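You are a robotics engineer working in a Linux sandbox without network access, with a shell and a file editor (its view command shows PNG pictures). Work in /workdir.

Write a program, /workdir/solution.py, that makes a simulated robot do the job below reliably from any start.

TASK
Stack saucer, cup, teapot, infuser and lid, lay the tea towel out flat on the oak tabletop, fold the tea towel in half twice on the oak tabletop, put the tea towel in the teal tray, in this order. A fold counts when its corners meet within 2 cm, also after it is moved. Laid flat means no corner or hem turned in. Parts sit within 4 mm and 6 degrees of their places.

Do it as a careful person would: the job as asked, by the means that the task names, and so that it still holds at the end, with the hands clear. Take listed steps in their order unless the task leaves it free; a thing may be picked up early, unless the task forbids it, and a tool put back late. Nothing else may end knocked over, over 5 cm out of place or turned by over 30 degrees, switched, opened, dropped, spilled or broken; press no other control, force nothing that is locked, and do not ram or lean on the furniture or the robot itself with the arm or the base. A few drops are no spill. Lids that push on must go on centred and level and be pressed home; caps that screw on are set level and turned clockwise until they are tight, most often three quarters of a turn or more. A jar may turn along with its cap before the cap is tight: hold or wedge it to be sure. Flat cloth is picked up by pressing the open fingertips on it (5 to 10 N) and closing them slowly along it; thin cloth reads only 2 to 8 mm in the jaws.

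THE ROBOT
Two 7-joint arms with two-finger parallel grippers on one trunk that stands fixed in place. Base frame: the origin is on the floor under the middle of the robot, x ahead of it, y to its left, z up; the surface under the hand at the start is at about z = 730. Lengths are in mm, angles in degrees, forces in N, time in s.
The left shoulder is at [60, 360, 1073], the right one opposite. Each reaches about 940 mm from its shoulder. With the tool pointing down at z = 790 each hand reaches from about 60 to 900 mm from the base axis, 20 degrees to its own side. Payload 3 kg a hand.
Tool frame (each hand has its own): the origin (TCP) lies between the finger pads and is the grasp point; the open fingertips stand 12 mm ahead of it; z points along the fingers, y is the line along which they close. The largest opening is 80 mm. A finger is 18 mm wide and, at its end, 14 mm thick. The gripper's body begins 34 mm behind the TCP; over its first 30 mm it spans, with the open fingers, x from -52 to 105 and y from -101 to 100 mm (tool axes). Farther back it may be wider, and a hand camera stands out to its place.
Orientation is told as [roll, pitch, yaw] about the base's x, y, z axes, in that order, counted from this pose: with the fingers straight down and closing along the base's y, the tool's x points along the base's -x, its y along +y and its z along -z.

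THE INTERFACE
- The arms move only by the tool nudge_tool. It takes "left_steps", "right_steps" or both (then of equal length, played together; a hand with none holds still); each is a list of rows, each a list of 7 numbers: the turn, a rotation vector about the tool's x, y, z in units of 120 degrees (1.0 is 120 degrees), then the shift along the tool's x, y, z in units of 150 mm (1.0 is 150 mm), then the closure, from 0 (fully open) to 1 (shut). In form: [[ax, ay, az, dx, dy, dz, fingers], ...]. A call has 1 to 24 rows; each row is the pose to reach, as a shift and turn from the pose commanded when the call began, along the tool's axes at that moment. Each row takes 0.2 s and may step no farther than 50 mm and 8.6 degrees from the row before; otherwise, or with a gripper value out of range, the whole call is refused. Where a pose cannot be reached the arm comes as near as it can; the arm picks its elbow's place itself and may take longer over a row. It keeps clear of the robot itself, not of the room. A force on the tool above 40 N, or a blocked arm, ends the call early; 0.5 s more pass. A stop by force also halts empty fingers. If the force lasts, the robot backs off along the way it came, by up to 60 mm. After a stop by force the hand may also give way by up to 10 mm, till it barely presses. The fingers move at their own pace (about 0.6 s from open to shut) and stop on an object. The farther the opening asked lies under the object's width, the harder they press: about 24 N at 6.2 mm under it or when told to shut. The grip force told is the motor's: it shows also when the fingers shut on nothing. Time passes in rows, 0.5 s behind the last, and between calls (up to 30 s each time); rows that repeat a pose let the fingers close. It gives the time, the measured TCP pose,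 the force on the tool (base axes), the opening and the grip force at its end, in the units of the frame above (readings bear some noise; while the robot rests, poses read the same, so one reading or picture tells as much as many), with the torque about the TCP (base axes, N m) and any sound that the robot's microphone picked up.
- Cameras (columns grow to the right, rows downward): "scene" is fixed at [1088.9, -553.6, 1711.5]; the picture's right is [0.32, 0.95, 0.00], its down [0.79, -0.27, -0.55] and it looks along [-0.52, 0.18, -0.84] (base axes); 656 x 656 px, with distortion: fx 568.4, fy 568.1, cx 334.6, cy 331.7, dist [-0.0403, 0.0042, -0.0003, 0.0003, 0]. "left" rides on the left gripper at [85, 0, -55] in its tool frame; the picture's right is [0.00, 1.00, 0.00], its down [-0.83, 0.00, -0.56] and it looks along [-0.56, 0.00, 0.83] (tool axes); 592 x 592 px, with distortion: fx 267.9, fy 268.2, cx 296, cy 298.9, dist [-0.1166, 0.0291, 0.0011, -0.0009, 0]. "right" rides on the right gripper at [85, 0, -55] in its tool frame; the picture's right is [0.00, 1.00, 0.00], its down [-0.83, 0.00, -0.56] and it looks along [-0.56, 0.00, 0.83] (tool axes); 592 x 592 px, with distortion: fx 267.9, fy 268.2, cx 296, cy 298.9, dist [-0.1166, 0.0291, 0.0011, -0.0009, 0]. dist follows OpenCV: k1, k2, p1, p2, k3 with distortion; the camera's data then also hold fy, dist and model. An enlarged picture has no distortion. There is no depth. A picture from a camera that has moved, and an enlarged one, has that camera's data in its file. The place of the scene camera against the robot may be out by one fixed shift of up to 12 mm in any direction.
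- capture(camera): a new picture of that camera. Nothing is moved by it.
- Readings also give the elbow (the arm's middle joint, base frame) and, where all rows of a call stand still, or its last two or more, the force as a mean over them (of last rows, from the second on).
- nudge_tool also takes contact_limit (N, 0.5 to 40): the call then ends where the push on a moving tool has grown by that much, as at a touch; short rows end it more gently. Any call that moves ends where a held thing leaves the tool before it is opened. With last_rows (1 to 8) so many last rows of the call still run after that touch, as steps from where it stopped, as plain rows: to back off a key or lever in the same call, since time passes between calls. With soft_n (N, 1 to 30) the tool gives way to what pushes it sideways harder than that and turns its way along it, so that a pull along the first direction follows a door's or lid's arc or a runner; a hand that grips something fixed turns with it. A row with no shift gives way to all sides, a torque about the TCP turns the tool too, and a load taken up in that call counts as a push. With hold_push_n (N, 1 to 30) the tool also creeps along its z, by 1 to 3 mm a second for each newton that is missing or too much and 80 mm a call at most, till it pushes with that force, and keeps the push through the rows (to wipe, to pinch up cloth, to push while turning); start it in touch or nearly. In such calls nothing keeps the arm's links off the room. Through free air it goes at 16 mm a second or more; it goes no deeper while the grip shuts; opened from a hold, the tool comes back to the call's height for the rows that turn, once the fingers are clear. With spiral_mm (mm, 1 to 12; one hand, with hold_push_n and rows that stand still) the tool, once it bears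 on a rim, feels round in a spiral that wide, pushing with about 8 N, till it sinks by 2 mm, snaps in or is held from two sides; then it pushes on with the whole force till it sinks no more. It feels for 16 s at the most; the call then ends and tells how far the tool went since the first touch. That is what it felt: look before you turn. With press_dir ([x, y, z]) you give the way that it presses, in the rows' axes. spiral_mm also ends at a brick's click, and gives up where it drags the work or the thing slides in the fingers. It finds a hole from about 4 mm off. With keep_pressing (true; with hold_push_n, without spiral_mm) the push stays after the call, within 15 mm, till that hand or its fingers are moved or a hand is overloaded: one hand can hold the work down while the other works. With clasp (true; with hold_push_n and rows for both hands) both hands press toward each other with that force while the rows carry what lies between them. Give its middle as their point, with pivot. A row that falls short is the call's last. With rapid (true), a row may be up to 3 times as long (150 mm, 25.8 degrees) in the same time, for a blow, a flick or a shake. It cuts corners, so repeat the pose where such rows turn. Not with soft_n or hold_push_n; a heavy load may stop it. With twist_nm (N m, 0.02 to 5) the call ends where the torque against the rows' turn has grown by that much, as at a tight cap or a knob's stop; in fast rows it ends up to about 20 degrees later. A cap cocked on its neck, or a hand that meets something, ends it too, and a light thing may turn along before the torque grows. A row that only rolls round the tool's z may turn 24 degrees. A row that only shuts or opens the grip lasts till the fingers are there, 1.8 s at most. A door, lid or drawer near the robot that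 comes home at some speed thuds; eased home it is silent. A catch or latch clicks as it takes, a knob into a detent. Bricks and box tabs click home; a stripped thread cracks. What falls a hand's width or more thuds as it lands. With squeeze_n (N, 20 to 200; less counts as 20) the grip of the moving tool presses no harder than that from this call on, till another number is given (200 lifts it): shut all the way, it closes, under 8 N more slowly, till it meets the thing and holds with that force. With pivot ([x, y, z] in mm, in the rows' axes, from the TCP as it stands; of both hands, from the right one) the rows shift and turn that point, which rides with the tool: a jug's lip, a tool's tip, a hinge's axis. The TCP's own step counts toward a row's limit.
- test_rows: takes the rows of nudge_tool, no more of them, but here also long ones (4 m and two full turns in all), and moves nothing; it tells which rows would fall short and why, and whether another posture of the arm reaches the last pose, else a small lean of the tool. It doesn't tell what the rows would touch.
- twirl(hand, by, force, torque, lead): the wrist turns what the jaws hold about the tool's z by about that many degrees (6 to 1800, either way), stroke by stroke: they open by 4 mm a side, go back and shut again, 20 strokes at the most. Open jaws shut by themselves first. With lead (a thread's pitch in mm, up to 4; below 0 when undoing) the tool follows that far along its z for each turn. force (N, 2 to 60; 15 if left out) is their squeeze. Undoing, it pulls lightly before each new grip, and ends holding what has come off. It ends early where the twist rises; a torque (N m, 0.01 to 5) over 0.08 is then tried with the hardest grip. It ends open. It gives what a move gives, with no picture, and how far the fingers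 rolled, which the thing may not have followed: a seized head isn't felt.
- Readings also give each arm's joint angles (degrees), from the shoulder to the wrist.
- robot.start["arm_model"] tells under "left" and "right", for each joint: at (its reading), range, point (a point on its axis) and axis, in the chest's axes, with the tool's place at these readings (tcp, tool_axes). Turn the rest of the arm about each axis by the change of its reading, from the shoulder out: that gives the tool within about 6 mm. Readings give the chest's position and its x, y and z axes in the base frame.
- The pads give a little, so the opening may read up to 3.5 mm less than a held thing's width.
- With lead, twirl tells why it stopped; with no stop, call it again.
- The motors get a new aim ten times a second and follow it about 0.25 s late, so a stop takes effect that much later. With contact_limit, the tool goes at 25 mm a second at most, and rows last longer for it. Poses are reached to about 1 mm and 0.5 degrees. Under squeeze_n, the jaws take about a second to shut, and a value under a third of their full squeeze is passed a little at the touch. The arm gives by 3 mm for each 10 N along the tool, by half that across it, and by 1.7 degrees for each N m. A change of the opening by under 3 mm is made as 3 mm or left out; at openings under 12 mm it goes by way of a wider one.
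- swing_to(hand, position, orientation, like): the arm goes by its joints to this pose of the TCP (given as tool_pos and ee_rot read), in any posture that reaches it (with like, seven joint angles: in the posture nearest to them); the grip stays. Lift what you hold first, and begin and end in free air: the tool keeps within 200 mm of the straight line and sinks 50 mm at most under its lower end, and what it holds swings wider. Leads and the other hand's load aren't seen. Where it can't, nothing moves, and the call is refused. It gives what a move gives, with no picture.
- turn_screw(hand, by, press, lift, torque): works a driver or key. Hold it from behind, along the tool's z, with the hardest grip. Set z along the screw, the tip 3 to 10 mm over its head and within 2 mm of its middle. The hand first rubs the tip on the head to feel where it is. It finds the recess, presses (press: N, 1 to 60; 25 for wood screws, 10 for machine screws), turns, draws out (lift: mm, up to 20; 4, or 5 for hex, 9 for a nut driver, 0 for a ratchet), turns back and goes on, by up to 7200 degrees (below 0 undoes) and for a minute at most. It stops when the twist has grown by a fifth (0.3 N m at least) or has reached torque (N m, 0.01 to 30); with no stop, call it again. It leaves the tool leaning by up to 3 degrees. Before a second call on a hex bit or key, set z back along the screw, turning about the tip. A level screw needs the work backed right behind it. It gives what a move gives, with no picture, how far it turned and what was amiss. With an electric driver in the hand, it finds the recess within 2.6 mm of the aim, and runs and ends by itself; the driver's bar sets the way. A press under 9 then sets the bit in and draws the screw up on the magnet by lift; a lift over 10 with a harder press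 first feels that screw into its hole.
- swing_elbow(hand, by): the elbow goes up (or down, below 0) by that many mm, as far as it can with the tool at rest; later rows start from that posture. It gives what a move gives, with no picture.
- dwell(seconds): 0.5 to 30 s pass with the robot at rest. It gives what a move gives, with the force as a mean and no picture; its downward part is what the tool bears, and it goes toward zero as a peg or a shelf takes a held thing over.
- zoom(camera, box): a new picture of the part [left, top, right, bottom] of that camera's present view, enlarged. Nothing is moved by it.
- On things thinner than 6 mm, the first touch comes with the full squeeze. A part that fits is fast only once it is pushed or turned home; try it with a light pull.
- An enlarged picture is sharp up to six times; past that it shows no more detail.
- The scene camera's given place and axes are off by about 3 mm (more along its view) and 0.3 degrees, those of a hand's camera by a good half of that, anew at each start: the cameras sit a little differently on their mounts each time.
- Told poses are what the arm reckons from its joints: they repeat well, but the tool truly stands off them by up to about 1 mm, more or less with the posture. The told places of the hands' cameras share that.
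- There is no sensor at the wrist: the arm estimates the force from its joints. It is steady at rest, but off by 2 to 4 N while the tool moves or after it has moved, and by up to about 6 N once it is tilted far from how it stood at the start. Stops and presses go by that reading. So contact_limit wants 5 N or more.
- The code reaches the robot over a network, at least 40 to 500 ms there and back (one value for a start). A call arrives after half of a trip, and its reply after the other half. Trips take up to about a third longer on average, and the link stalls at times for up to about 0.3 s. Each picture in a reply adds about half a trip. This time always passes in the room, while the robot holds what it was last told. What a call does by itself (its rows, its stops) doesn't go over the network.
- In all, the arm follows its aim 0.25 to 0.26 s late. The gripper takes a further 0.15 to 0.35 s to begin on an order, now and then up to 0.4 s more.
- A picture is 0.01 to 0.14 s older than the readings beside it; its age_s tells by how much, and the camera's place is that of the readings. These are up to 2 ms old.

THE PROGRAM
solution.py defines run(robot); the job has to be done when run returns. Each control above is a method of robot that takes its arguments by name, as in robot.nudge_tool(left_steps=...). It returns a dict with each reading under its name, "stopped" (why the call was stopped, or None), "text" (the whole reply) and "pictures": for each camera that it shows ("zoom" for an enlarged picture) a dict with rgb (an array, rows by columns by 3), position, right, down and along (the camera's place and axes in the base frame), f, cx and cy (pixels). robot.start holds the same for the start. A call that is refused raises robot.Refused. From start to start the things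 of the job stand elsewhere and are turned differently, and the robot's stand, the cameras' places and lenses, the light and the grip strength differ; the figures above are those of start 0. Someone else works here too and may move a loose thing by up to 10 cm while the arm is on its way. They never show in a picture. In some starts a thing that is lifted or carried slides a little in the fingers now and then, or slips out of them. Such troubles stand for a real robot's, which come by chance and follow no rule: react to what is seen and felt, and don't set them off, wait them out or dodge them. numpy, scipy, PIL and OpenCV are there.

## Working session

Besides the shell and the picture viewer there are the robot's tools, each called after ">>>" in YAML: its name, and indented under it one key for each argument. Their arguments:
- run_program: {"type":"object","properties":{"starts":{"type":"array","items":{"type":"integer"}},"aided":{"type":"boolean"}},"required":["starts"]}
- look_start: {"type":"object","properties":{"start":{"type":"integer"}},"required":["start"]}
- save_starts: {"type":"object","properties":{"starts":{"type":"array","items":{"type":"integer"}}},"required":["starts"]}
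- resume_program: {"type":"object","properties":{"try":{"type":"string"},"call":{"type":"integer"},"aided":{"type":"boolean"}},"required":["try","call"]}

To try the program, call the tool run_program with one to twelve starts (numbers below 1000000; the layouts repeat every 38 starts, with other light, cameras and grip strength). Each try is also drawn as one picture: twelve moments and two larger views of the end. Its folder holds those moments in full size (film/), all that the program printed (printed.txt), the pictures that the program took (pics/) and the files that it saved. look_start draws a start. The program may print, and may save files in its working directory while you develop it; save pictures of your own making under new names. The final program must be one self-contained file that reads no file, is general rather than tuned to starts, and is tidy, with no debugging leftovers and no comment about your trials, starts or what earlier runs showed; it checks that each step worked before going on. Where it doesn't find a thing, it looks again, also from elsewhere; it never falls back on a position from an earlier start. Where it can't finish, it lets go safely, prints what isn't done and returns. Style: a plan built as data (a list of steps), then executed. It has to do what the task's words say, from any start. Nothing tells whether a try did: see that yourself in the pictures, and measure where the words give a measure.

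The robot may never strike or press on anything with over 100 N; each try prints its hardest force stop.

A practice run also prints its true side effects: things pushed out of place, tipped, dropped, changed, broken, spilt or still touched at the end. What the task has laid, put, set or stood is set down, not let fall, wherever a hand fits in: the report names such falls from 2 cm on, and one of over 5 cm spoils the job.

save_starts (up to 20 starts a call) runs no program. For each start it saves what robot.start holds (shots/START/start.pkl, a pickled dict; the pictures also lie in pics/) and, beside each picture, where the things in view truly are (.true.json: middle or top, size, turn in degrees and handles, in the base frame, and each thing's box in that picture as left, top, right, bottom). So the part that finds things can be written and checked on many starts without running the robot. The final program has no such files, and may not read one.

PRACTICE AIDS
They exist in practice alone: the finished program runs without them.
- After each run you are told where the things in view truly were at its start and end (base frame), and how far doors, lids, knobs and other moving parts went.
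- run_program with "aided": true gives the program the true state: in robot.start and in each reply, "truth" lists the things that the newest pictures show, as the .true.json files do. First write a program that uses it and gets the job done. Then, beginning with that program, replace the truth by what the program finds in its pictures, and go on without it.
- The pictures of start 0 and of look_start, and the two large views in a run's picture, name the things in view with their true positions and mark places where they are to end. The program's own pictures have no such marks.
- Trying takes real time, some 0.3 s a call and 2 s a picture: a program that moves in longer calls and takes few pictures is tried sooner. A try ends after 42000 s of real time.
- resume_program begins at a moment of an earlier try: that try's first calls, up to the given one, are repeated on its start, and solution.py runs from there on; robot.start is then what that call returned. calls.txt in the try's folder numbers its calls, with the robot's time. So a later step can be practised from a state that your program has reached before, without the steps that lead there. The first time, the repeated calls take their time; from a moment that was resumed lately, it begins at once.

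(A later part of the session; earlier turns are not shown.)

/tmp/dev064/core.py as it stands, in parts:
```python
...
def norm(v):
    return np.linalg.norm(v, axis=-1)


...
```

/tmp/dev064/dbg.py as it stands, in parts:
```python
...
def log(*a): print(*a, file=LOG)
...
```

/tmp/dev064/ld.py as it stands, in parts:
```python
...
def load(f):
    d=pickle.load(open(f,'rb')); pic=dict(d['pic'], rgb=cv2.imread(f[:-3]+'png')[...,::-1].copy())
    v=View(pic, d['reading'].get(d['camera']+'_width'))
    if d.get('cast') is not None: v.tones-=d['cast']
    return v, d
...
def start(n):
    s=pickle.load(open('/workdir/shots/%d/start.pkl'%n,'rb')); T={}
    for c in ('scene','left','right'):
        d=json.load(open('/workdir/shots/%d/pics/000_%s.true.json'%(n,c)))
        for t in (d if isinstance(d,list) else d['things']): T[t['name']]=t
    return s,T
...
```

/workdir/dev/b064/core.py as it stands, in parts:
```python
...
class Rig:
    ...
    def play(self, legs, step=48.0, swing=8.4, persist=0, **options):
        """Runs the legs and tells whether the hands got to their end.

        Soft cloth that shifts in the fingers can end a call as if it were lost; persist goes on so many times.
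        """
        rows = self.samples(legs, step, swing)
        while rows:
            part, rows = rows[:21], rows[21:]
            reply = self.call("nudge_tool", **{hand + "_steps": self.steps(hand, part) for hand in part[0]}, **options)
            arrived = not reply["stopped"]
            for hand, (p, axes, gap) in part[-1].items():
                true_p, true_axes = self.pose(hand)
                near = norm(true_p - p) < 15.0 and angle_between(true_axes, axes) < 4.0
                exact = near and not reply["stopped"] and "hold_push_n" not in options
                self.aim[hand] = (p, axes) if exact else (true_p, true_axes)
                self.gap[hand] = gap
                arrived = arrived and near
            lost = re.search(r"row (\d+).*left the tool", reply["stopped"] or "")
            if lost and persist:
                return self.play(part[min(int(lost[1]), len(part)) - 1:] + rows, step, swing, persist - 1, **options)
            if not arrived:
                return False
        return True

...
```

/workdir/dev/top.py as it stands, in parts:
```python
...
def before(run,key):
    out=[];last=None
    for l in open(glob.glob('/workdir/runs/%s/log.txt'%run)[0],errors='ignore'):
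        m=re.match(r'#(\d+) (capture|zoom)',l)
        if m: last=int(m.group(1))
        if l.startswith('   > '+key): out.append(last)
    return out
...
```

```bash
cd /workdir; cat > /tmp/tl.sh <<'E'
#!/bin/bash
# tl.sh RUN from to  : compact log lines between call numbers
awk -v a=$2 -v b=$3 '/^#/{n=substr($1,2)+0} n>=a && n<=b' /workdir/runs/$1/log.txt | sed -E 's/ real=[0-9]+//; s/stopped in row/row/; s/the force on the tool changed by as much as was asked.*/touch/; s/\(the readings are.*//; s/nudge_tool //; s/, /,/g; s/   > />/' | cut -c1-${4:-230}
E
chmod +x /tmp/tl.sh; /tmp/tl.sh 064_start532 318 330; echo; /tmp/tl.sh 064_start558 204 213; grep -h "passed its limit" runs/06[0-3]_start*/log.txt | sed -E 's/ real=[0-9]+//; s/nudge_tool //; s/, /,/g; s/\(the readings.*//' | cut -c1-260 | head -20
```

```text
#318 R[9] [487.9,-446.0,1087.6] [-0.2,0.1,-14.9] F[0.7,0.5,1.5] w79.9/0 t=442.6 
#319 capture right 
#320 R[11] [487.9,-446.3,1087.6] [0.1,-0.2,165.2] F[-0.6,0.4,0.2] w79.9/0 t=445.5 
#321 capture right 
>TRUE[[-277,-183,1],[-282,88,1],[113,89,1],[99,-167,1]] 1.0 outline(102% sure 1.00)
>flat [-79.4,-49.3,0.0] 0.52 [397.3,271.5] [5.9,1.2,17.8,5.9] 11.84 [4.7,4.7,18.7,2.9] TRUE[[-277,-183,1],[-282,88,1],[113,89,1],[99,-167,1]] 1.0
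>FAILED lay the tea towel out flat a corner or hem of the towel is turned in 445.50
>STEP lay the tea towel out flat 445.50 974
>reach 0 54.56 ((l [-248.9,78.8] -89.44 0.08) (r [-244.1,-173.3] 88.10 0.08))
#323 L[21] [462.9,-150.2,937.5] [0.2,0.2,-67.3] F[-1.0,0.8,0.9] w42.0/0 R[21] [349.3,-563.6,847.1] [0.2,0.0,100.3] F[0.8,0.5,0.3] w41.8/0 t=450.8 
#324 L[9] [317.3,-324.3,803.6] [-0.1,0.2,-89.1] F[0.0,-0.7,0.1] w42.0/0 R[9] [320.8,-576.9,801.9] [0.3,0.3,88.5] F[0.1,0.7,1.7] w41.8/0 t=453.2 
#325 L[3] [316.2,-324.4,747.7] [-0.1,0.2,-89.1] F[-1.6,-1.1,0.4] w42.0/0 R[3] [321.5,-577.0,745.7] [0.3,0.3,88.5] F[-0.6,-0.2,1.7] w41.8/0 t=454.4 
#326 L[13] [317.4,-325.5,744.4] [0.1,-0.1,-89.1] F[-1.7,-0.34,4.2] w42.0/0 R[13] [321.8,-577.2,744.1] [0.0,0.2,88.5] F[-0.65,0.09,6.28] w41.8/0 t=455.8 STOP row 5 (right hand): the force on the tool passed its limit at 50 N 
>gathered TRUE[[-277,-182,1],[-281,87,1],[113,89,1],[99,-167,1]] 1.0
#327 L[2] [318.0,-325.4,750.8] [0.0,0.0,-89.1] F[-2.3,-1.1,0.0] w14.0/0 R[2] [321.7,-577.0,750.2] [0.0,0.3,88.5] F[0.2,-0.8,-0.2] w13.8/0 t=457.3  stops so far: 1,the hardest at 50 N
#328 L[1] [318.0,-325.4,750.9] [0.0,0.0,-89.1] F[-2.29,-1.06,-0.06] w14.0/0 R[1] [321.7,-577.0,750.2] [0.0,0.3,88.5] F[0.23,-0.81,-0.34] w13.8/0 t=458.1  stops so far: 1,the hardest at 50 N
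#329 L[4] [318.0,-325.4,750.9] [0.0,0.0,-89.1] F[-2.28,-1.04,-0.06] w0.0/31 R[4] [321.7,-577.0,750.2] [0.0,0.3,88.5] F[0.25,-0.82,-0.35] w0.0/30 t=461.2  stops so far: 1,the hardest at 50 N
>pinch ((0.00 31.40) (0.00 29.90)) TRUE[[-277,-183,1],[-280,89,1],[113,89,1],[99,-167,1]] 1.0
>FAILED lay the tea towel out flat the towel was not gripped by both hands 461.20
>STEP lay the tea towel out flat 461.20 993
#330 L[1] [318.0,-325.4,750.9] [0.0,0.0,-89.1] F[-2.27,-1.06,-0.06] w79.8/0 R[1] [321.7,-577.0,750.2] [0.0,0.3,88.5] F[0.25,-0.84,-0.37] w79.8/0 t=462.6  stops so far: 1,the hardest at 50 N

#204 R[11] [434.4,-88.3,1088.6] [-0.1,-0.1,-164.5] F[0.3,-1.2,0.9] w80.1/0 t=339.6 
#205 capture right 
>TRUE[[-271,94,1],[-272,-178,1],[120,-173,1],[122,101,4]] 0.99 outline(101% sure 1.00)
>flat [-73.5,-34.0,0.0] 0.43 [394.6,271.3] [2.2,7.1,5.9,4.0] 5.09 [3.7,4.9,3.6,6.3] TRUE[[-271,94,1],[-272,-178,1],[120,-173,1],[122,101,4]] 0.99
>STEP fold the tea towel in half 339.60 697
>ends ([-74.1,-148.7,0.0] [-73.0,80.7,0.0]) TRUE[[-271,94,1],[-272,-178,1],[120,-173,1],[122,101,4]] 0.99
>reach 0 15.65 ((l [-73.0,80.7] -90.28 0.08) (r [-74.1,-148.7] 89.72 0.08))
#207 L[21] [439.6,29.2,804.5] [0.1,0.3,-90.3] F[-2.2,-1.1,-0.8] w49.5/0 R[21] [437.2,-201.4,802.5] [0.1,-0.1,89.8] F[0.5,-1.5,2.6] w49.9/0 t=345.2 
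#208 L[1] [440.0,29.6,804.1] [0.1,0.3,-90.2] F[-1.6,-1.72,-1.93] w49.5/0 R[1] [437.4,-201.3,802.5] [0.1,-0.1,89.9] F[0.54,-1.56,2.62] w49.9/0 t=346.0 
#209 L[3] [439.9,29.8,747.6] [0.1,0.3,-90.2] F[-2.9,0.1,-1.1] w49.5/0 R[3] [436.7,-200.5,746.4] [0.1,-0.1,89.9] F[0.3,-1.4,2.1] w49.9/0 t=347.3 
#210 L[14] [440.8,28.2,744.1] [0.0,0.2,-90.3] F[-2.41,0.13,6.98] w42.7/0 R[14] [437.2,-201.1,744.0] [0.2,0.1,89.9] F[-0.55,-1.46,6.85] w46.9/0 t=349.4 STOP row 7 (right hand): the force on the tool passed its limit at 53 N 
>gathered TRUE[[-267,97,1],[-273,-177,1],[117,-174,1],[120,100,4]] 0.99
#211 L[2] [440.6,28.4,751.0] [0.0,0.3,-90.3] F[-2.3,-1.2,-1.8] w18.0/0 R[2] [436.4,-201.3,750.9] [0.2,0.1,89.9] F[0.2,-0.7,0.6] w17.6/0 t=350.9  stops so far: 1,the hardest at 53 N
#212 L[1] [440.6,28.5,750.9] [0.0,0.3,-90.3] F[-2.33,-1.23,-1.73] w18.0/0 R[1] [436.4,-201.3,750.9] [0.2,0.1,89.9] F[0.16,-0.76,0.76] w17.6/0 t=351.8  stops so far: 1,the hardest at 53 N
#213 L[4] [440.6,28.4,751.0] [0.0,0.3,-90.3] F[-2.32,-1.23,-1.72] w4.0/0 R[4] [436.6,-201.2,751.3] [0.1,0.1,89.9] F[-0.01,-0.46,0.96] w2.9/1 t=354.6  stops so far: 1,the hardest at 53 N
>pinch ((4.00 0.10) (2.90 1.10)) TRUE[[-269,89,1],[-252,-187,1],[102,-185,1],[123,88,3]] 0.96
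>width 0.00 394.55
>choose lay the fold down 44.44 26.00 ((l [145.0,94.0,35.0] -89) (r [144.0,-134.0,35.0] 90))
#57 L[1] [496.2,294.2,814.4] [-0.2,0.1,-120.2] F[-1.07,-2.9,1.68] w51.8/40 t=104.0 STOP stopped in row 1 (left hand): the force on the tool passed its limit at 40 N 
#271 R[13] [486.8,-316.7,743.9] [0.1,0.4,97.2] F[-0.35,0.13,8.43] w37.1/1 t=435.9 STOP stopped in row 7 (right hand): the force on the tool passed its limit at 49 N 
```

```bash
cd /workdir; python - <<'E'
import re,glob,numpy as np
rows=[]
for f in sorted(glob.glob('runs/06[1-4]_start*/log.txt')):
    L=open(f).read().split('\n')
    for i,l in enumerate(L):
        if l.startswith('   > gathered'):
            j=i-1
            while not L[j].startswith('#'): j-=1
            ms=list(re.finditer(r'([LR])\[(\d+)\] \[([^\]]*)\] \[([^\]]*)\] F\[([^\]]*)\]',L[j]))
            for m in ms:
                p=np.array(eval(m[3])); r=eval(m[4]); sh=np.array([60,360 if m[1]=='L' else -360])
                sp=re.search(r'\((left|right) hand\): the force on the tool passed its limit at (\d+)',L[j])
                rows.append((f.split('/')[1],m[1],np.linalg.norm(p[:2]-sh),max(abs(r[0]),abs(r[1])),p[2],int(sp[2]) if sp and sp[1][0].upper()==m[1] else 0,len(ms),r[2]))
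for lo,hi in((280,360),(360,400),(400,440),(440,500),(500,600),(600,900)):
    for h in 'LR':
        x=[r for r in rows if lo<=r[2]<hi and r[1]==h]
        print(lo,hi,h,len(x),'level',sum(r[3]<2 for r in x),[(r[0][-3:],r[5],int(r[2]),int(r[7])) for r in x if r[5]])
print([(r[0][-3:],int(r[2]),int(r[7]),r[4]) for r in rows if r[2]<440 and not r[5] and r[3]<2])
E
grep -h "passed its limit" runs/064_start564/log.txt | sed -E 's/ real=[0-9]+//; s/nudge_tool //; s/, /,/g; s/\(the readings.*//' | cut -c1-260; grep -h "blocked" runs/064_start*/log.txt | sed -E 's/ real=[0-9]+//; s/nudge_tool //; s/, /,/g; s/the commanded pose is now the measured one//' | cut -c1-330
```

```text
280 360 L 0 level 0 []
280 360 R 16 level 16 [('532', 50, 340, 88), ('532', 73, 339, 88), ('532', 56, 335, 88), ('540', 57, 344, 88), ('540', 61, 345, 88), ('540', 49, 346, 86), ('540', 55, 346, 87), ('540', 67, 339, 87), ('540', 62, 339, 87), ('540', 69, 338, 88), ('540', 56, 337, 87)]
360 400 L 0 level 0 []
360 400 R 11 level 10 [('558', 52, 394, -43), ('564', 82, 369, 38), ('564', 62, 371, 39)]
400 440 L 0 level 0 []
400 440 R 7 level 5 [('558', 53, 409, 89)]
440 500 L 1 level 1 []
440 500 R 14 level 8 []
500 600 L 11 level 11 []
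500 600 R 29 level 18 []
600 900 L 43 level 35 []
600 900 R 36 level 32 []
[('494', 390, 52, np.float64(744.4)), ('499', 431, 46, np.float64(748.0)), ('536', 346, -76, np.float64(745.8)), ('540', 373, -42, np.float64(748.9)), ('540', 430, 151, np.float64(744.5)), ('540', 341, 86, np.float64(743.8)), ('540', 322, -52, np.float64(744.5)), ('540', 429, 51, np.float64(744.0)), ('564', 336, -4, np.float64(745.6)), ('564', 406, 90, np.float64(744.7)), ('564', 358, 4, np.float64(745.4)), ('564', 379, 38, np.float64(744.5)), ('564', 374, 35, np.float64(744.4)), ('564', 366, 38, np.float64(744.1)), ('564', 387, 42, np.float64(745.1)), ('564', 395, 89, np.float64(744.5))]
#664 R[13] [427.2,-404.7,745.1] [-0.1,-0.1,38.7] F[-1.78,0.85,6.99] w37.0/0 t=1024.8 STOP stopped in row 7 (right hand): the force on the tool passed its limit at 82 N 
#678 R[16] [428.4,-407.8,745.3] [-0.1,-0.2,39.3] F[-2.84,0.17,6.09] w56.0/0 t=1039.8 STOP stopped in row 5 (right hand): the force on the tool passed its limit at 62 N 
#259 L[3] [527.9,-319.6,755.3] [-0.1,-19.9,-88.3] F[-2.9,0.8,0.4] w49.7/0 R[3] [532.9,-549.3,750.0] [0.0,9.8,92.0] F[1.8,-0.7,-0.9] w49.9/0 t=472.8 STOP stopped in row 3 (left hand): the arm was blocked (hand on something outside);  the left wrist leant on something,up to 12 N stops so far: 1
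#260 L[14] [532.5,-324.0,754.9] [0.5,-20.7,-88.4] F[-3.17,1.26,0.52] w49.7/0 t=474.5 STOP stopped in row 5 (left hand): the arm was blocked (hand on something outside);  the left wrist leant on something,up to 46 N hardest press of base,trunk or arm so far: 46 N stops so far: 2
```

```bash
cd /workdir; cat > /tmp/ms.py <<'E'
# montage of the scene zooms taken at MISS notes: ms.py out size words runs...
import sys,re,cv2,numpy as np
out,size,words=sys.argv[1],int(sys.argv[2]),sys.argv[3].split(',')
rows=[]
for run in sys.argv[4:]:
    run,_,skip=run.partition(':'); skip=int(skip or 0)
    n=0; found=[]
    for l in open('/workdir/runs/%s/log.txt'%run):
        if l.startswith('#'): n=int(l.split()[0][1:])
        m=re.match(r'   > MISS (\w+)',l)
        if m and n>=skip and len(found)<len(words) and m[1]==words[len(found)]: found.append((n,m[1]))
    ims=[]
    for n,w in found:
        im=cv2.resize(cv2.imread('/workdir/runs/%s/shots/%03d.png'%(run,n)),(size,size),interpolation=cv2.INTER_AREA)
        cv2.putText(im,'%s %d %s'%(run[-3:],n,w),(4,16),0,0.5,(0,0,255),1); ims.append(im)
    ims+=[np.zeros((size,size,3),np.uint8)]*(len(words)-len(ims)); rows.append(np.hstack(ims))
cv2.imwrite(out,np.vstack(rows))
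E
python /tmp/ms.py view/a.png 330 scoop,rim,in,tray 064_start533 064_start534 064_start564 064_start539
```

```text
(no output)
```

View /workdir/view/a.png

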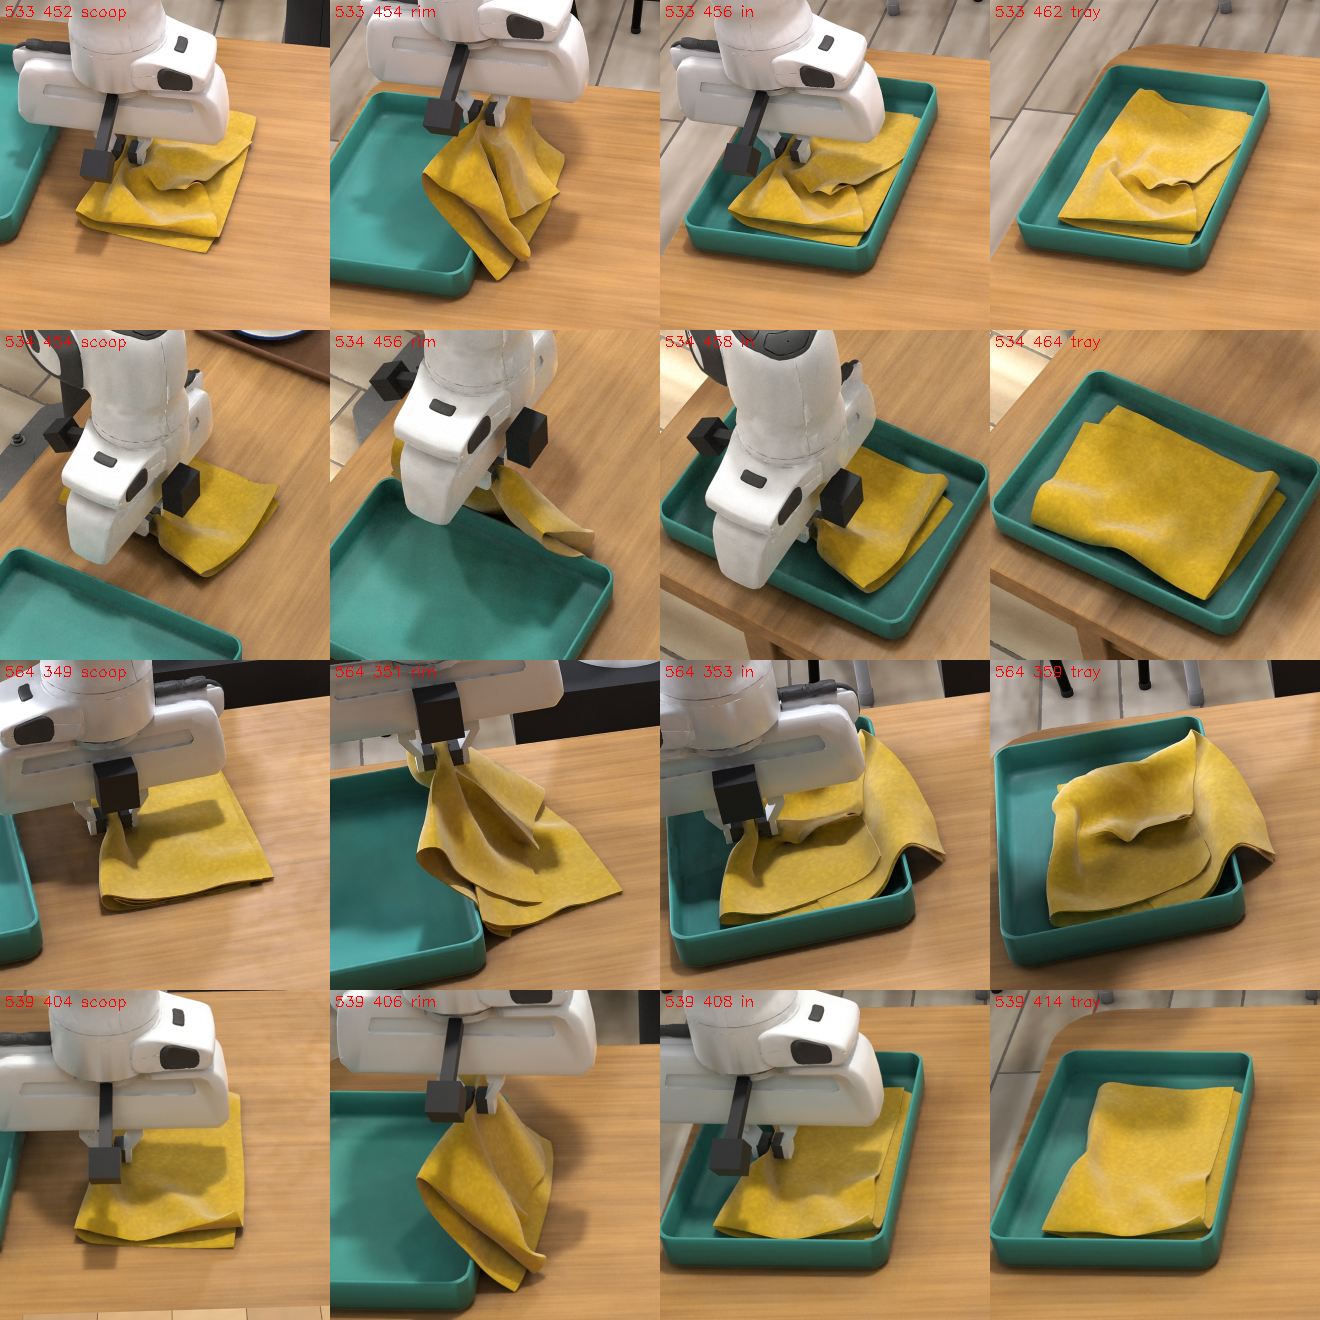

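```bash
cd /workdir; for s in 533 534 564 542 547 539; do echo "== $s"; n=$(awk '/^#/{n=substr($1,2)+0} /MISS scoop/{print n; exit}' runs/064_start$s/log.txt); /tmp/tl.sh 064_start$s $((n-6)) $((n)) 150 | grep -v -E "zoom|MISS" | sed -E 's/F\[[^]]*,([^],]*)\]/Fz\1/; s/ STOP.*left the tool.*/ LOST/'; done; grep -n "MISS fold" -B3 runs/064_start539/log.txt | tail -4 | cut -c1-100; tail -3 runs/064_start539/calls.txt; grep -c . runs/064_start539/calls.txt
```

```text
== 533
#446 R[3] [647.6,-185.4,745.9] [0.2,0.2,178.3] Fz3.0 w60.1/0 t=720.1 
#447 R[15] [648.9,-185.1,746.2] [-0.2,0.6,178.1] Fz8.62 w20.5/1 t=724.8 LOST
#448 R[1] [647.9,-185.0,745.7] [-0.1,-0.1,178.7] Fz4.1 w20.5/1 t=725.6 
>gathered TRUE[[-158,-41,1],[-151,-25,2],[-153,-26,1],[-155,-34,1]] 0.24
#449 R[2] [647.4,-184.7,750.9] [-0.1,-0.2,178.6] Fz-0.6 w20.5/0 t=726.6 
#450 R[1] [647.4,-184.8,750.9] [-0.1,-0.2,178.6] Fz-0.47 w20.5/1 t=727.4 
#451 R[4] [647.4,-184.9,751.1] [0.0,-0.2,178.6] Fz-0.02 w6.8/7 t=734.0 
>pinch ((6.80 6.90)) TRUE[[-157,-33,1],[-109,-16,5],[-151,-19,2],[-153,-27,2]] 0.24
== 534
#448 R[3] [625.3,-95.7,748.0] [-0.4,0.3,42.7] Fz-2.0 w60.1/0 t=815.3 
#449 R[15] [627.3,-94.3,746.0] [-0.2,-0.1,42.6] Fz8.42 w20.3/0 t=819.7 LOST
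#450 R[1] [625.7,-96.1,745.8] [0.3,0.1,43.1] Fz1.7 w20.5/0 t=820.6 
>gathered TRUE[[-232,3,2],[-233,9,3],[-231,5,10],[-240,-9,1]] 0.25
#451 R[2] [625.9,-96.0,751.6] [0.2,0.1,43.1] Fz-1.0 w20.3/0 t=821.8 
#452 R[1] [626.1,-96.1,751.7] [0.2,0.1,43.1] Fz-0.97 w20.3/0 t=822.7 
#453 R[4] [627.1,-94.2,756.1] [0.0,-0.3,43.2] Fz2.21 w3.4/43 t=825.0 
>pinch ((3.40 42.90)) TRUE[[-231,0,2],[-228,4,3],[-230,-5,12],[-238,-10,1]] 0.23
== 564
#343 R[3] [396.7,-481.0,746.2] [-0.2,0.2,4.3] Fz1.3 w59.8/0 t=521.2 
#344 R[15] [397.2,-480.4,745.4] [0.2,0.2,4.5] Fz8.11 w23.0/4 t=524.8 
>gathered TRUE[[-27,-16,2],[-27,-11,3],[-22,-21,6],[-22,-33,1]] 0.25
#345 R[2] [397.2,-481.2,749.0] [-0.2,0.3,4.5] Fz-1.0 w21.5/0 t=525.7 LOST
#346 R[1] [397.1,-480.4,752.1] [0.3,0.2,4.5] Fz-0.7 w21.5/0 t=526.5 
#347 R[1] [397.0,-480.5,752.2] [0.3,0.2,4.5] Fz-0.67 w21.5/0 t=527.3 
#348 R[4] [397.1,-480.6,752.3] [0.3,0.2,4.5] Fz-0.55 w13.0/20 t=529.6 
>pinch ((13.00 19.90)) TRUE[[-25,-11,2],[-24,-7,3],[-21,-17,6],[-20,-28,1]] 0.26
== 542
#284 R[3] [701.5,34.9,747.2] [-0.1,0.0,45.2] Fz0.8 w60.1/0 t=514.5 
#285 R[15] [703.3,36.4,745.3] [0.1,-0.1,45.2] Fz8.3 w23.9/0 t=519.9 LOST
#286 R[2] [702.1,34.8,744.4] [0.2,0.0,45.1] Fz7.6 w22.4/0 t=521.7 
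>gathered TRUE[[-131,-12,4],[-142,-33,1],[-131,-8,2],[-116,-21,3]] 0.26
#287 R[2] [701.3,35.0,746.8] [0.0,0.2,45.1] Fz-0.5 w22.4/0 t=522.8 
#288 R[1] [701.5,35.2,747.1] [0.0,0.1,45.1] Fz-0.56 w22.4/0 t=523.7 
#289 R[4] [702.0,35.3,749.0] [0.0,0.0,45.1] Fz1.98 w7.0/10 t=530.2 
>pinch ((7.00 9.70)) TRUE[[-129,-14,7],[-143,-30,1],[-133,-5,2],[-117,-19,4]] 0.23
== 547
#296 R[3] [547.1,-183.4,746.0] [0.2,-0.1,177.4] Fz0.7 w59.8/0 t=481.3 
#297 R[15] [547.3,-182.6,745.9] [-0.3,0.0,177.6] Fz8.45 w20.6/1 t=485.1 LOST
#298 R[1] [547.7,-183.5,745.8] [-0.3,0.0,177.6] Fz2.9 w20.6/1 t=486.0 
>gathered TRUE[[-164,-26,4],[-151,-18,1],[-160,-35,1],[-168,-31,4]] 0.25
#299 R[2] [548.2,-183.6,752.0] [-0.2,0.0,177.6] Fz-1.0 w20.3/0 t=487.1 
#300 R[1] [548.4,-183.8,751.9] [-0.2,0.0,177.6] Fz-1.11 w20.3/0 t=488.1 
#301 R[4] [548.5,-183.8,752.1] [0.3,-0.1,177.5] Fz-0.71 w6.1/4 t=494.8 
>pinch ((6.10 4.40)) TRUE[[-164,-24,4],[-151,-16,1],[-160,-32,1],[-163,-34,6]] 0.25
== 539
#398 R[9] [638.6,-131.8,801.5] [0.3,-0.4,179.5] Fz2.2 w59.7/0 t=582.2 
#399 R[3] [638.7,-132.1,746.3] [0.3,-0.3,179.5] Fz2.4 w59.4/0 t=583.4 
#400 R[15] [639.1,-130.0,745.5] [0.1,-0.4,179.7] Fz8.62 w21.8/3 t=588.1 
>gathered TRUE[[-116,-23,1],[-118,-31,1],[-120,-35,1],[-123,-24,7]] 0.24
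#401 R[2] [638.1,-132.2,748.2] [0.4,-0.6,179.6] Fz1.0 w21.1/0 t=589.0 
#402 R[1] [638.1,-132.2,748.2] [0.4,-0.7,179.6] Fz1.05 w21.1/0 t=589.8 
#403 R[4] [638.4,-132.5,749.3] [0.4,-0.5,179.6] Fz1.55 w3.6/25 t=591.6 
>pinch ((3.60 25.00)) TRUE[[-115,-17,1],[-117,-24,1],[-120,-29,1],[-120,-28,9]] 0.25
514-   > TRUE[[18,-184,1],[25,-185,1],[30,-187,1],[18,-191,7]] 0.26 outline(27% sure 1.00)
515-   > fold [81.2, -85.6, 2.0] [81.4, -85.5, 0.0] 4.17 [143.2, 202.1] [2.7, 4.0, 4.6, 3.9] 2.76 1.
516-#379 zoom scene real=1 
517:   > MISS fold [[-5,3,1],[2,2,1],[7,0,1],[-5,-4,7]] f1 [9,5] max 14 top 22 w [] t 556.1
415 602.3 s test_rows
416 607.1 s nudge_tool
417 609.2 s nudge_tool
417
```

```bash
cd /workdir; cat > /tmp/nt.sh <<'E'
#!/bin/bash
# nt.sh RUN from to : notes only, with call numbers
awk -v a=$2 -v b=$3 '/^#/{n=substr($1,2)+0} n>=a && n<=b && /^   >/{print n $0}' /workdir/runs/$1/log.txt | grep -v -E "> (convey|look|gathered|TRUE|STEP|MISS (hang|brush|down)|level|sight|measure)" | sed -E 's/   > / /; s/, /,/g; s/lay the tea towel out flat//; s/\.[0-9]+([],) ])/\1/g' | cut -c1-${4:-200}
E
chmod +x /tmp/nt.sh; /tmp/nt.sh 064_start532 125 300 190
```

```text
127 tray seen frame[495,-701] -2 frame[495,-701] -2.4
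130 reach 0 24 ((r [96,64] -0 0))
137 pinch ((2 40)) TRUE[[-77,2,7],[-117,-61,1],[-36,-43,29],[107,80,1]] 0.25
137 station right 0 53 [-40,100,390]
148 lowest [490,-366,1147] LOW1[491,-364,1148] next+83 True length 434.57
152 air 0 1 l:c1@19 r:c3@29 sides[181,226,212,327] 
153 crown cost (3 561) (left) 0.00
153 choose hang the towel by its  3 21 ((l [41,197,62] -75) (r [158,-237,62] 105))
156 stretch 439 TRUE[[-140,-19,118],[-205,139,291],[-124,-170,101],[-106,-291,260]] 0.24
156 crown l:c1@18 r:c3@24 sides[243,371,200,308] left -1.0
164 tips [-79,40,0] (([-32,49] 95) ([6,-106] 93) ([127,22] 71) ([117,3] 0) ([144,28] 100) ([96,246] 60)) TRUE[[-37,48,1],[44,207,71],[2,-108,1],[130,-151,1]] 0.39
164 reach 0 24 ((r [-2,41] 76 10))
171 pinch ((2 14)) TRUE[[-20,35,1],[44,207,71],[-5,-109,1],[131,-153,1]] 0.38
171 choose spread the towel 52 25 ((l [-318,61,40] -147) (r [-318,-173,40] 94))
174 stretch 248 TRUE[[94,-181,398],[87,85,431],[69,-77,193],[75,-52,108]] 0.12
174 edge l:c1@17 r:c0@27 sides[268,288,88,317] left -0 (-57 -175)
177 hidden 0.00
177 share 75 TRUE[[-323,-184,11],[-309,72,57],[-92,-91,2],[-58,-60,1]] 0.39
177 choose spread the towel 54 31 ((l [-293,73,40] 32) (r [-294,-161,40] 94))
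178 choose spread the towel 56 25 ((l [-293,85,40] 32) (r [-294,-149,40] 64))
179 choose spread the towel 58 24 ((l [-293,85,40] 32) (r [-294,-149,40] 94))
180 choose spread the towel 61 30 ((l [-282,85,40] 32) (r [-282,-149,40] 94))
181 choose spread the towel 63 26 ((l [-293,97,40] 32) (r [-294,-137,40] 94))
182 choose spread the towel 69 22 ((l [-305,97,40] 32) (r [-306,-137,40] 124))
183 choose spread the towel 72 29 ((l [-305,85,40] 32) (r [-306,-149,40] 64))
184 choose spread the towel 74 25 ((l [-293,73,40] -57) (r [-294,-161,40] 94))
185 choose spread the towel 77 26 ((l [-305,97,40] 32) (r [-306,-137,40] 94))
186 choose spread the towel 86 25 ((l [-318,61,40] -27) (r [-318,-173,40] 94))
187 choose spread the towel 100 24 ((l [-293,73,40] -87) (r [-294,-161,40] 124))
188 choose spread the towel 121 21 ((l [-318,85,40] 32) (r [-318,-149,40] 94))
189 choose spread the towel 137 36 ((l [-318,73,40] 32) (r [-318,-161,40] 4))
190 choose spread the towel 176 29 ((l [-342,85,40] -27) (r [-341,-149,40] 64))
191 FAILED  no way was found to spread the towel 276.40
191 choose hand the towel over 41 63 ((l [-222,137,630] -127) (r [-137,-97,630] 114))
192 choose hand the towel over 41 63 ((l [-179,184,630] -147) (r [-180,-65,630] 94))
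193 choose hand the towel over 41 63 ((l [-179,144,630] -147) (r [-180,-105,630] 94))
194 choose hand the towel over 41 63 ((l [-222,177,630] -127) (r [-137,-57,630] 114))
195 choose hand the towel over 41 63 ((l [-179,224,630] -147) (r [-179,-25,630] 94))
196 choose hand the towel over 41 63 ((l [-137,137,630] -167) (r [-222,-97,630] 74))
197 choose hand the towel over 42 63 ((l [-182,177,630] -127) (r [-97,-57,630] 114))
198 choose hand the towel over 42 63 ((l [-139,144,630] -147) (r [-140,-105,630] 94))
199 choose hand the towel over 43 63 ((l [-222,97,630] -127) (r [-137,-137,630] 144))
200 choose hand the towel over 43 63 ((l [-179,184,630] -147) (r [-180,-65,630] 124))
201 choose hand the towel over 43 63 ((l [-182,97,630] -127) (r [-97,-137,630] 144))
202 choose hand the towel over 44 63 ((l [-179,104,630] -117) (r [-180,-144,630] 94))
203 choose hand the towel over 44 63 ((l [-142,97,630] -127) (r [-57,-137,630] 144))
204 choose hand the towel over 45 63 ((l [-180,64,630] -177) (r [-180,-185,630] 124))
213 FAILED  no place was found to hang the towel 282.40
219 FAILED  no place was found to hang the towel 282.40
225 FAILED  no place was found to hang the towel 282.40
228 choose set the towel down 26 35 ((l [-199,39,35] -147))
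229 choose set the towel down 26 35 ((l [-179,39,35] -147))
230 choose set the towel down 27 39 ((l [-199,19,35] -147))
231 choose set the towel down 27 41 ((l [-199,19,35] 152))
232 choose set the towel down 27 37 ((l [-180,19,35] -147))
233 choose set the towel down 30 42 ((l [-199,0,35] 152))
234 choose set the towel down 30 37 ((l [-160,19,35] -147))
235 choose set the towel down 33 30 ((l [-179,39,35] 152))
236 choose set the towel down 36 31 ((l [-199,39,35] 152))
237 choose set the towel down 47 37 ((l [-139,19,35] -147))
238 choose set the towel down 76 17 ((l [-179,59,35] -147))
239 choose set the towel down 368 23 ((l [-79,79,35] -87))
240 choose set the towel down 2664 -2 
252 reach 0 20 ((r [-29,-68] -43 0))
259 pinch ((2 10)) TRUE[[-288,-179,-76],[-330,4,-136],[-90,-87,2],[-65,-63,1]] 0.35
259 station right 0 53 [-40,100,390]
270 lowest [602,-271,1171] LOW1[602,-275,1174] next+39 True length 413.10
274 air 0 1 l:c1@19 r:c3@57 sides[63,250,134,334] 
275 crown cost (10 561) (left) -1.0
275 choose hang the towel by its  10 15 ((l [-258,57,62] -74) (r [-141,-377,62] 104))
278 stretch 416 TRUE[[56,-19,78],[-14,126,277],[26,-231,130],[120,-320,228]] 0.27
278 crown l:c1@19 r:c3@55 sides[256,388,162,342] left 1.0
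286 tips [-74,-17,0] (([-262,-32] 20) ([-171,-310] 132) ([-169,-328] 70) ([-145,-378] 79) ([-38,-31] 101) ([-241,47] 46) ([-258,55] 88)) TRUE[[-38,-32,1],[-258,56,62],[-194,-277,5],[-112,-35
286 reach 0 39 ((r [-55,-57] -194 0))
293 pinch ((2 16)) TRUE[[-40,-50,1],[-258,56,62],[-193,-276,5],[-112,-349,13]] 0.45
293 choose spread the towel 24 26 ((l [-318,73,40] -169) (r [-318,-161,40] 101))
297 stretch 261 TRUE[[101,-176,403],[101,97,432],[47,51,56],[56,-190,73]] 0.12
297 edge l:c1@18 r:c0@26 sides[274,382,241,333] left 0 (-79 -168)
300 hidden 0.00
300 share 270 TRUE[[-312,-176,14],[-297,84,42],[10,83,1],[-10,-173,1]] 0.86
```

```bash
cd /workdir; /tmp/tl.sh 064_start532 175 179 520 | grep -v "^>"; /tmp/tl.sh 064_start532 192 192 520 | grep -v "^>";  /tmp/tl.sh 064_start532 205 208 520 | grep -v "^>"; /tmp/tl.sh 064_start532 229 229 520 | grep -v "^>"; cat dev/ik.py; python - <<'E'
import pickle
d=pickle.load(open('/workdir/runs/064_start532/shots/177.pkl','rb')); print({k:v for k,v in d['reading'].items() if 'joint' in k or 'elbow' in k})
S=pickle.load(open('/workdir/shots/0/start.pkl','rb')); m=S['arm_model']['left']; print(m if not isinstance(m,dict) else {k:v for k,v in m.items()})
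E
```

```text
#175 L[21] [297.7,-335.3,837.9] [0.6,0.2,-147.5] F[0.1,-1.6,1.0] w1.8/40 R[21] [296.4,-579.1,838.1] [2.5,-3.2,94.9] F[0.4,0.1,1.1] w2.5/15 t=275.2 
#176 L[3] [248.5,-335.6,770.0] [0.5,0.1,-147.4] F[-0.1,-0.7,0.4] w1.8/40 R[3] [246.3,-578.7,770.6] [4.8,-6.7,94.6] F[0.8,-0.7,1.0] w2.5/14 t=276.4 
#177 capture scene 
#178 test_rows   left hand would fall short: row 1 (row 1: the arm would meet the other arm; short by 61.0 mm and 0.0 degrees; another posture of the arm reaches the last pose)
#179 test_rows   left hand would fall short: row 1 (row 1: the arm would meet the other arm; short by 61.0 mm and 0.0 degrees; another posture of the arm reaches the last pose)
#192 test_rows   left hand would fall short: row 1 (row 1: the arm would meet the other arm; short by 61.0 mm and 0.0 degrees; another posture of the arm reaches the last pose)
#205 test_rows   left hand would fall short: row 1 (row 1: the arm would meet the other arm; short by 61.0 mm and 0.0 degrees; another posture of the arm reaches the last pose)
#206 R[1] [246.5,-578.8,770.5] [4.9,-6.6,94.6] F[-0.3,-0.89,0.83] w80.0/0 t=281.2 
#207 R[3] [246.1,-710.2,770.0] [0.0,-0.4,94.8] F[0.0,0.0,1.2] w80.0/0 t=282.4 
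#208 test_rows   left hand would fall short: row 1,2,3,4,5 (row 1: the arm would meet the other arm; short by 87.0 mm and 0.0 degrees; another posture of the arm reaches the last pose)
#229 test_rows   left hand would fall short: row 1,2,3 (row 1: the arm would meet the other arm; short by 76.0 mm and 0.0 degrees; another posture of the arm reaches the last pose)
exec(open('/workdir/dev/ld.py').read())
S0=pickle.load(open('/workdir/shots/3/start.pkl','rb')); M=S0['arm_model']; CH=np.array([0,0,1073.])
def fk(h,q):
    m=M[h]; R=np.eye(3); t=np.zeros(3); P=[];A=[]
    for a,p,d in zip(np.array(m['axis']),np.array(m['point']),np.array(q)-m['at']):
        P.append(R@p+t+CH); A.append(R@a); r=turn(a,d); t=t+R@(p-r@p); R=R@r
    return R@m['tcp']+t+CH, R@np.array(m['tool_axes']).T, np.array(P), np.array(A)
def ik(h,q,p,axes,n=30):
    q=np.array(q,float); lo,hi=np.array(M[h]['range']).T
    for _ in range(n):
        c,R,P,A=fk(h,q); e=np.r_[(p-c)/300,Rotation.from_matrix(axes@R.T).as_rotvec()]
        J=np.vstack([np.cross(A,c-P).T/300,A.T]); Ji=J.T@np.linalg.inv(J@J.T+1e-3*np.eye(6))
        x=(q-(lo+hi)/2)/((hi-lo)/2); g=-0.05*x**5; g[2]-=0.003*x[2]
        q=np.clip(q+np.degrees(np.clip(Ji@e+(np.eye(7)-Ji@J)@g,-.2,.2)),lo,hi)
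    c,R,P,A=fk(h,q); return q,norm(c-p),angle_between(R,axes),P
def follow(h,poses,q=None):
    q=M[h]['at'] if q is None else q; p0,a0=fk(h,q)[:2]; worst=0
    for p,a in poses:
        w=Rotation.from_matrix(a0.T@a).as_rotvec(); n=int(max(norm(p-p0)/60,norm(w)/0.2))+1
        for s in np.arange(1,n+1)/n:
            q,e,r,P=ik(h,q,p0+(p-p0)*s,a0@Rotation.from_rotvec(w*s).as_matrix(),5)
        q,e,r,P=ik(h,q,p,a,10); worst=max(worst,e); p0,a0=p,a
    return q,worst,P
{'left_joint angles': [59.1, 56.3, 20.2, 81.0, -23.7, 46.4, -60.2], 'left_elbow': [193.0, 83.0, 1183.9], 'right_joint angles': [-22.6, 11.4, -19.4, 167.3, 25.8, 11.2, -162.5], 'right_elbow': [178.1, -439.1, 1367.1], "left joints allow a turn about the tool's z of": [80.0, -30.0], "right joints allow a turn about the tool's z of": [310.0, -110.0]}
{'at': [30.08, 28.39, 4.57, 84.85, -2.46, 66.78, 35.07], 'range': [[-164.0, 164.0], [-99.0, 99.0], [-164.0, 164.0], [6.0, 174.0], [-164.0, 164.0], [-33.0, 179.0], [-209.0, 119.0]], 'point': [[60.0, 360.0, 0.0], [60.0, 360.0, 0.0], [190.0, 284.7, 278.0], [249.3, 242.8, 238.9], [566.9, 24.3, 163.8], [566.9, 24.3, 163.8], [639.2, -26.3, 56.9]], 'axis': [[0.0, 0.0, -1.0], [0.5012, 0.8653, 0.0], [-0.4114, 0.2383, -0.8798], [0.5603, 0.8275, -0.0379], [-0.753, 0.5278, 0.393], [0.5746, 0.8185, 0.0016], [-0.0021, -0.0005, 1.0]], 'slides': [False, False, False, False, False, False, False], 'tcp': [639.4, -26.2, -43.1], 'tool_axes': [[-1.0, 0.0, -0.0021], [0.0, 1.0, 0.0005], [0.0021, 0.0005, -1.0]]}
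```

```bash
cd /workdir; for s in 533 542 540 564; do /tmp/nt.sh 064_start$s 100 2000 200 | grep -E "^[0-9]+ flat|MISS fold" | head -4| cut -c1-200; done; cat > /tmp/cr.py <<'E'
# crops round the towel from saved pictures: cr.py cols size RUN:N ...
import sys,pickle,cv2,numpy as np
cols,size=int(sys.argv[1]),int(sys.argv[2]); ims=[]
for a in sys.argv[3:]:
    run,n=a.split(':'); f='/workdir/runs/%s/shots/%03d'%(run,int(n)); im=cv2.imread(f+'.png'); d=pickle.load(open(f+'.pkl','rb'))
    if d['control']=='capture' and d['camera']!='scene':
        x=im.astype(float); m=((np.log(x[...,1]+4)*2-np.log(x[...,0]+4)-np.log(x[...,2]+4))>0.7).astype(np.uint8)
        k,lab,st,_=cv2.connectedComponentsWithStats(m)
        if k>1:
            i=1+np.argmax(st[1:,4]); x0,y0,w,h=st[i,:4]; r=max(w,h)//2+14; cx,cy=x0+w//2,y0+h//2
            im=cv2.copyMakeBorder(im,400,400,400,400,0)[cy-r+400:cy+r+400,cx-r+400:cx+r+400]
    im=cv2.resize(im,(size,size),interpolation=cv2.INTER_CUBIC if im.shape[0]<size else cv2.INTER_AREA); cv2.putText(im,a[-9:],(4,16),0,0.5,(0,0,255),1); ims.append(im)
ims+=[np.zeros_like(ims[0])]*(-len(ims)%cols)
cv2.imwrite('/workdir/view/a.png',np.vstack([np.hstack(ims[i:i+cols]) for i in range(0,len(ims),cols)]))
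E
```

```text
224 flat [-80,-50,0] 0 [400,271] [4,0,3,8] 6 [4,4,4,5] TRUE[[-277,-186,1],[-284,86,1],[108,90,1],[118,-184,1]] 1.0
249 MISS fold [[2,-134,28],[-3,135,3],[1,132,1],[0,-133,1]] f1 [27,6] max 269 top 28 w [] t 390.7
281 MISS fold [[3,49,1],[9,51,1],[49,-45,1],[-60,-54,1]] f1 [120,104] max 124 top 44 w [] t 447.7
368 flat [-80,-42,0] -0 [399,273] [4,2,3,6] 5 [4,5,4,4] TRUE[[-281,-174,1],[-280,98,1],[114,91,1],[113,-184,3]] 1.0
202 flat [-84,-36,0] 1 [401,276] [0,6,2,4] 3 [1,5,1,4] TRUE[[-284,93,1],[-282,-180,2],[113,-171,4],[104,98,19]] 1.0
227 MISS fold [[-6,141,1],[-6,-133,3],[0,-134,1],[12,127,1]] f1 [23,7] max 275 top 15 w [] t 406.4
255 MISS fold [[-11,-2,3],[17,-11,1],[-9,-2,2],[3,14,4]] f1 [21,28] max 29 top 21 w [] t 456.8
327 flat [-79,-52,0] 1 [398,273] [8,0,1,6] 5 [7,1,2,5] TRUE[[-283,82,4],[-268,-182,13],[120,-185,4],[112,88,2]] 0.99
489 flat [-80,-42,0] -1 [398,271] [6,1,1,7] 7 [5,1,3,5] TRUE[[-279,102,2],[-277,-167,9],[115,-181,3],[114,90,2]] 1.0
516 MISS fold [[-2,142,4],[-1,-132,12],[-1,-142,1],[4,132,1]] f1 [12,15] max 283 top 14 w [] t 1043.9
561 MISS fold [[29,86,1],[18,79,10],[-65,-43,3],[17,-123,1]] f1 [209,148] max 209 top 36 w [] t 1119.9
246 flat [-79,-60,0] 0 [394,270] [3,3,3,1] 3 [5,5,1,2] TRUE[[116,83,3],[119,-192,1],[-275,-196,1],[-277,74,1]] 1.0
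272 MISS fold [[7,141,3],[-2,-137,1],[-6,-139,3],[0,135,3]] f1 [9,5] max 280 top 16 w [] t 422.8
324 MISS fold [[-4,-3,2],[-9,-1,3],[0,3,6],[13,1,1]] f1 [18,10] max 22 top 20 w [] t 492.1
955 flat [-78,-30,0] -1 [393,268] [6,0,0,9] 7 [4,2,3,5] TRUE[[119,-175,1],[116,101,1],[-270,116,3],[-277,-154,1]] 0.98
```

```bash
cd /workdir; python /tmp/cr.py 3 440 064_start533:224 064_start542:202 064_start540:489 064_start533:249 064_start542:227 064_start540:516
```

```text
(no output)
```

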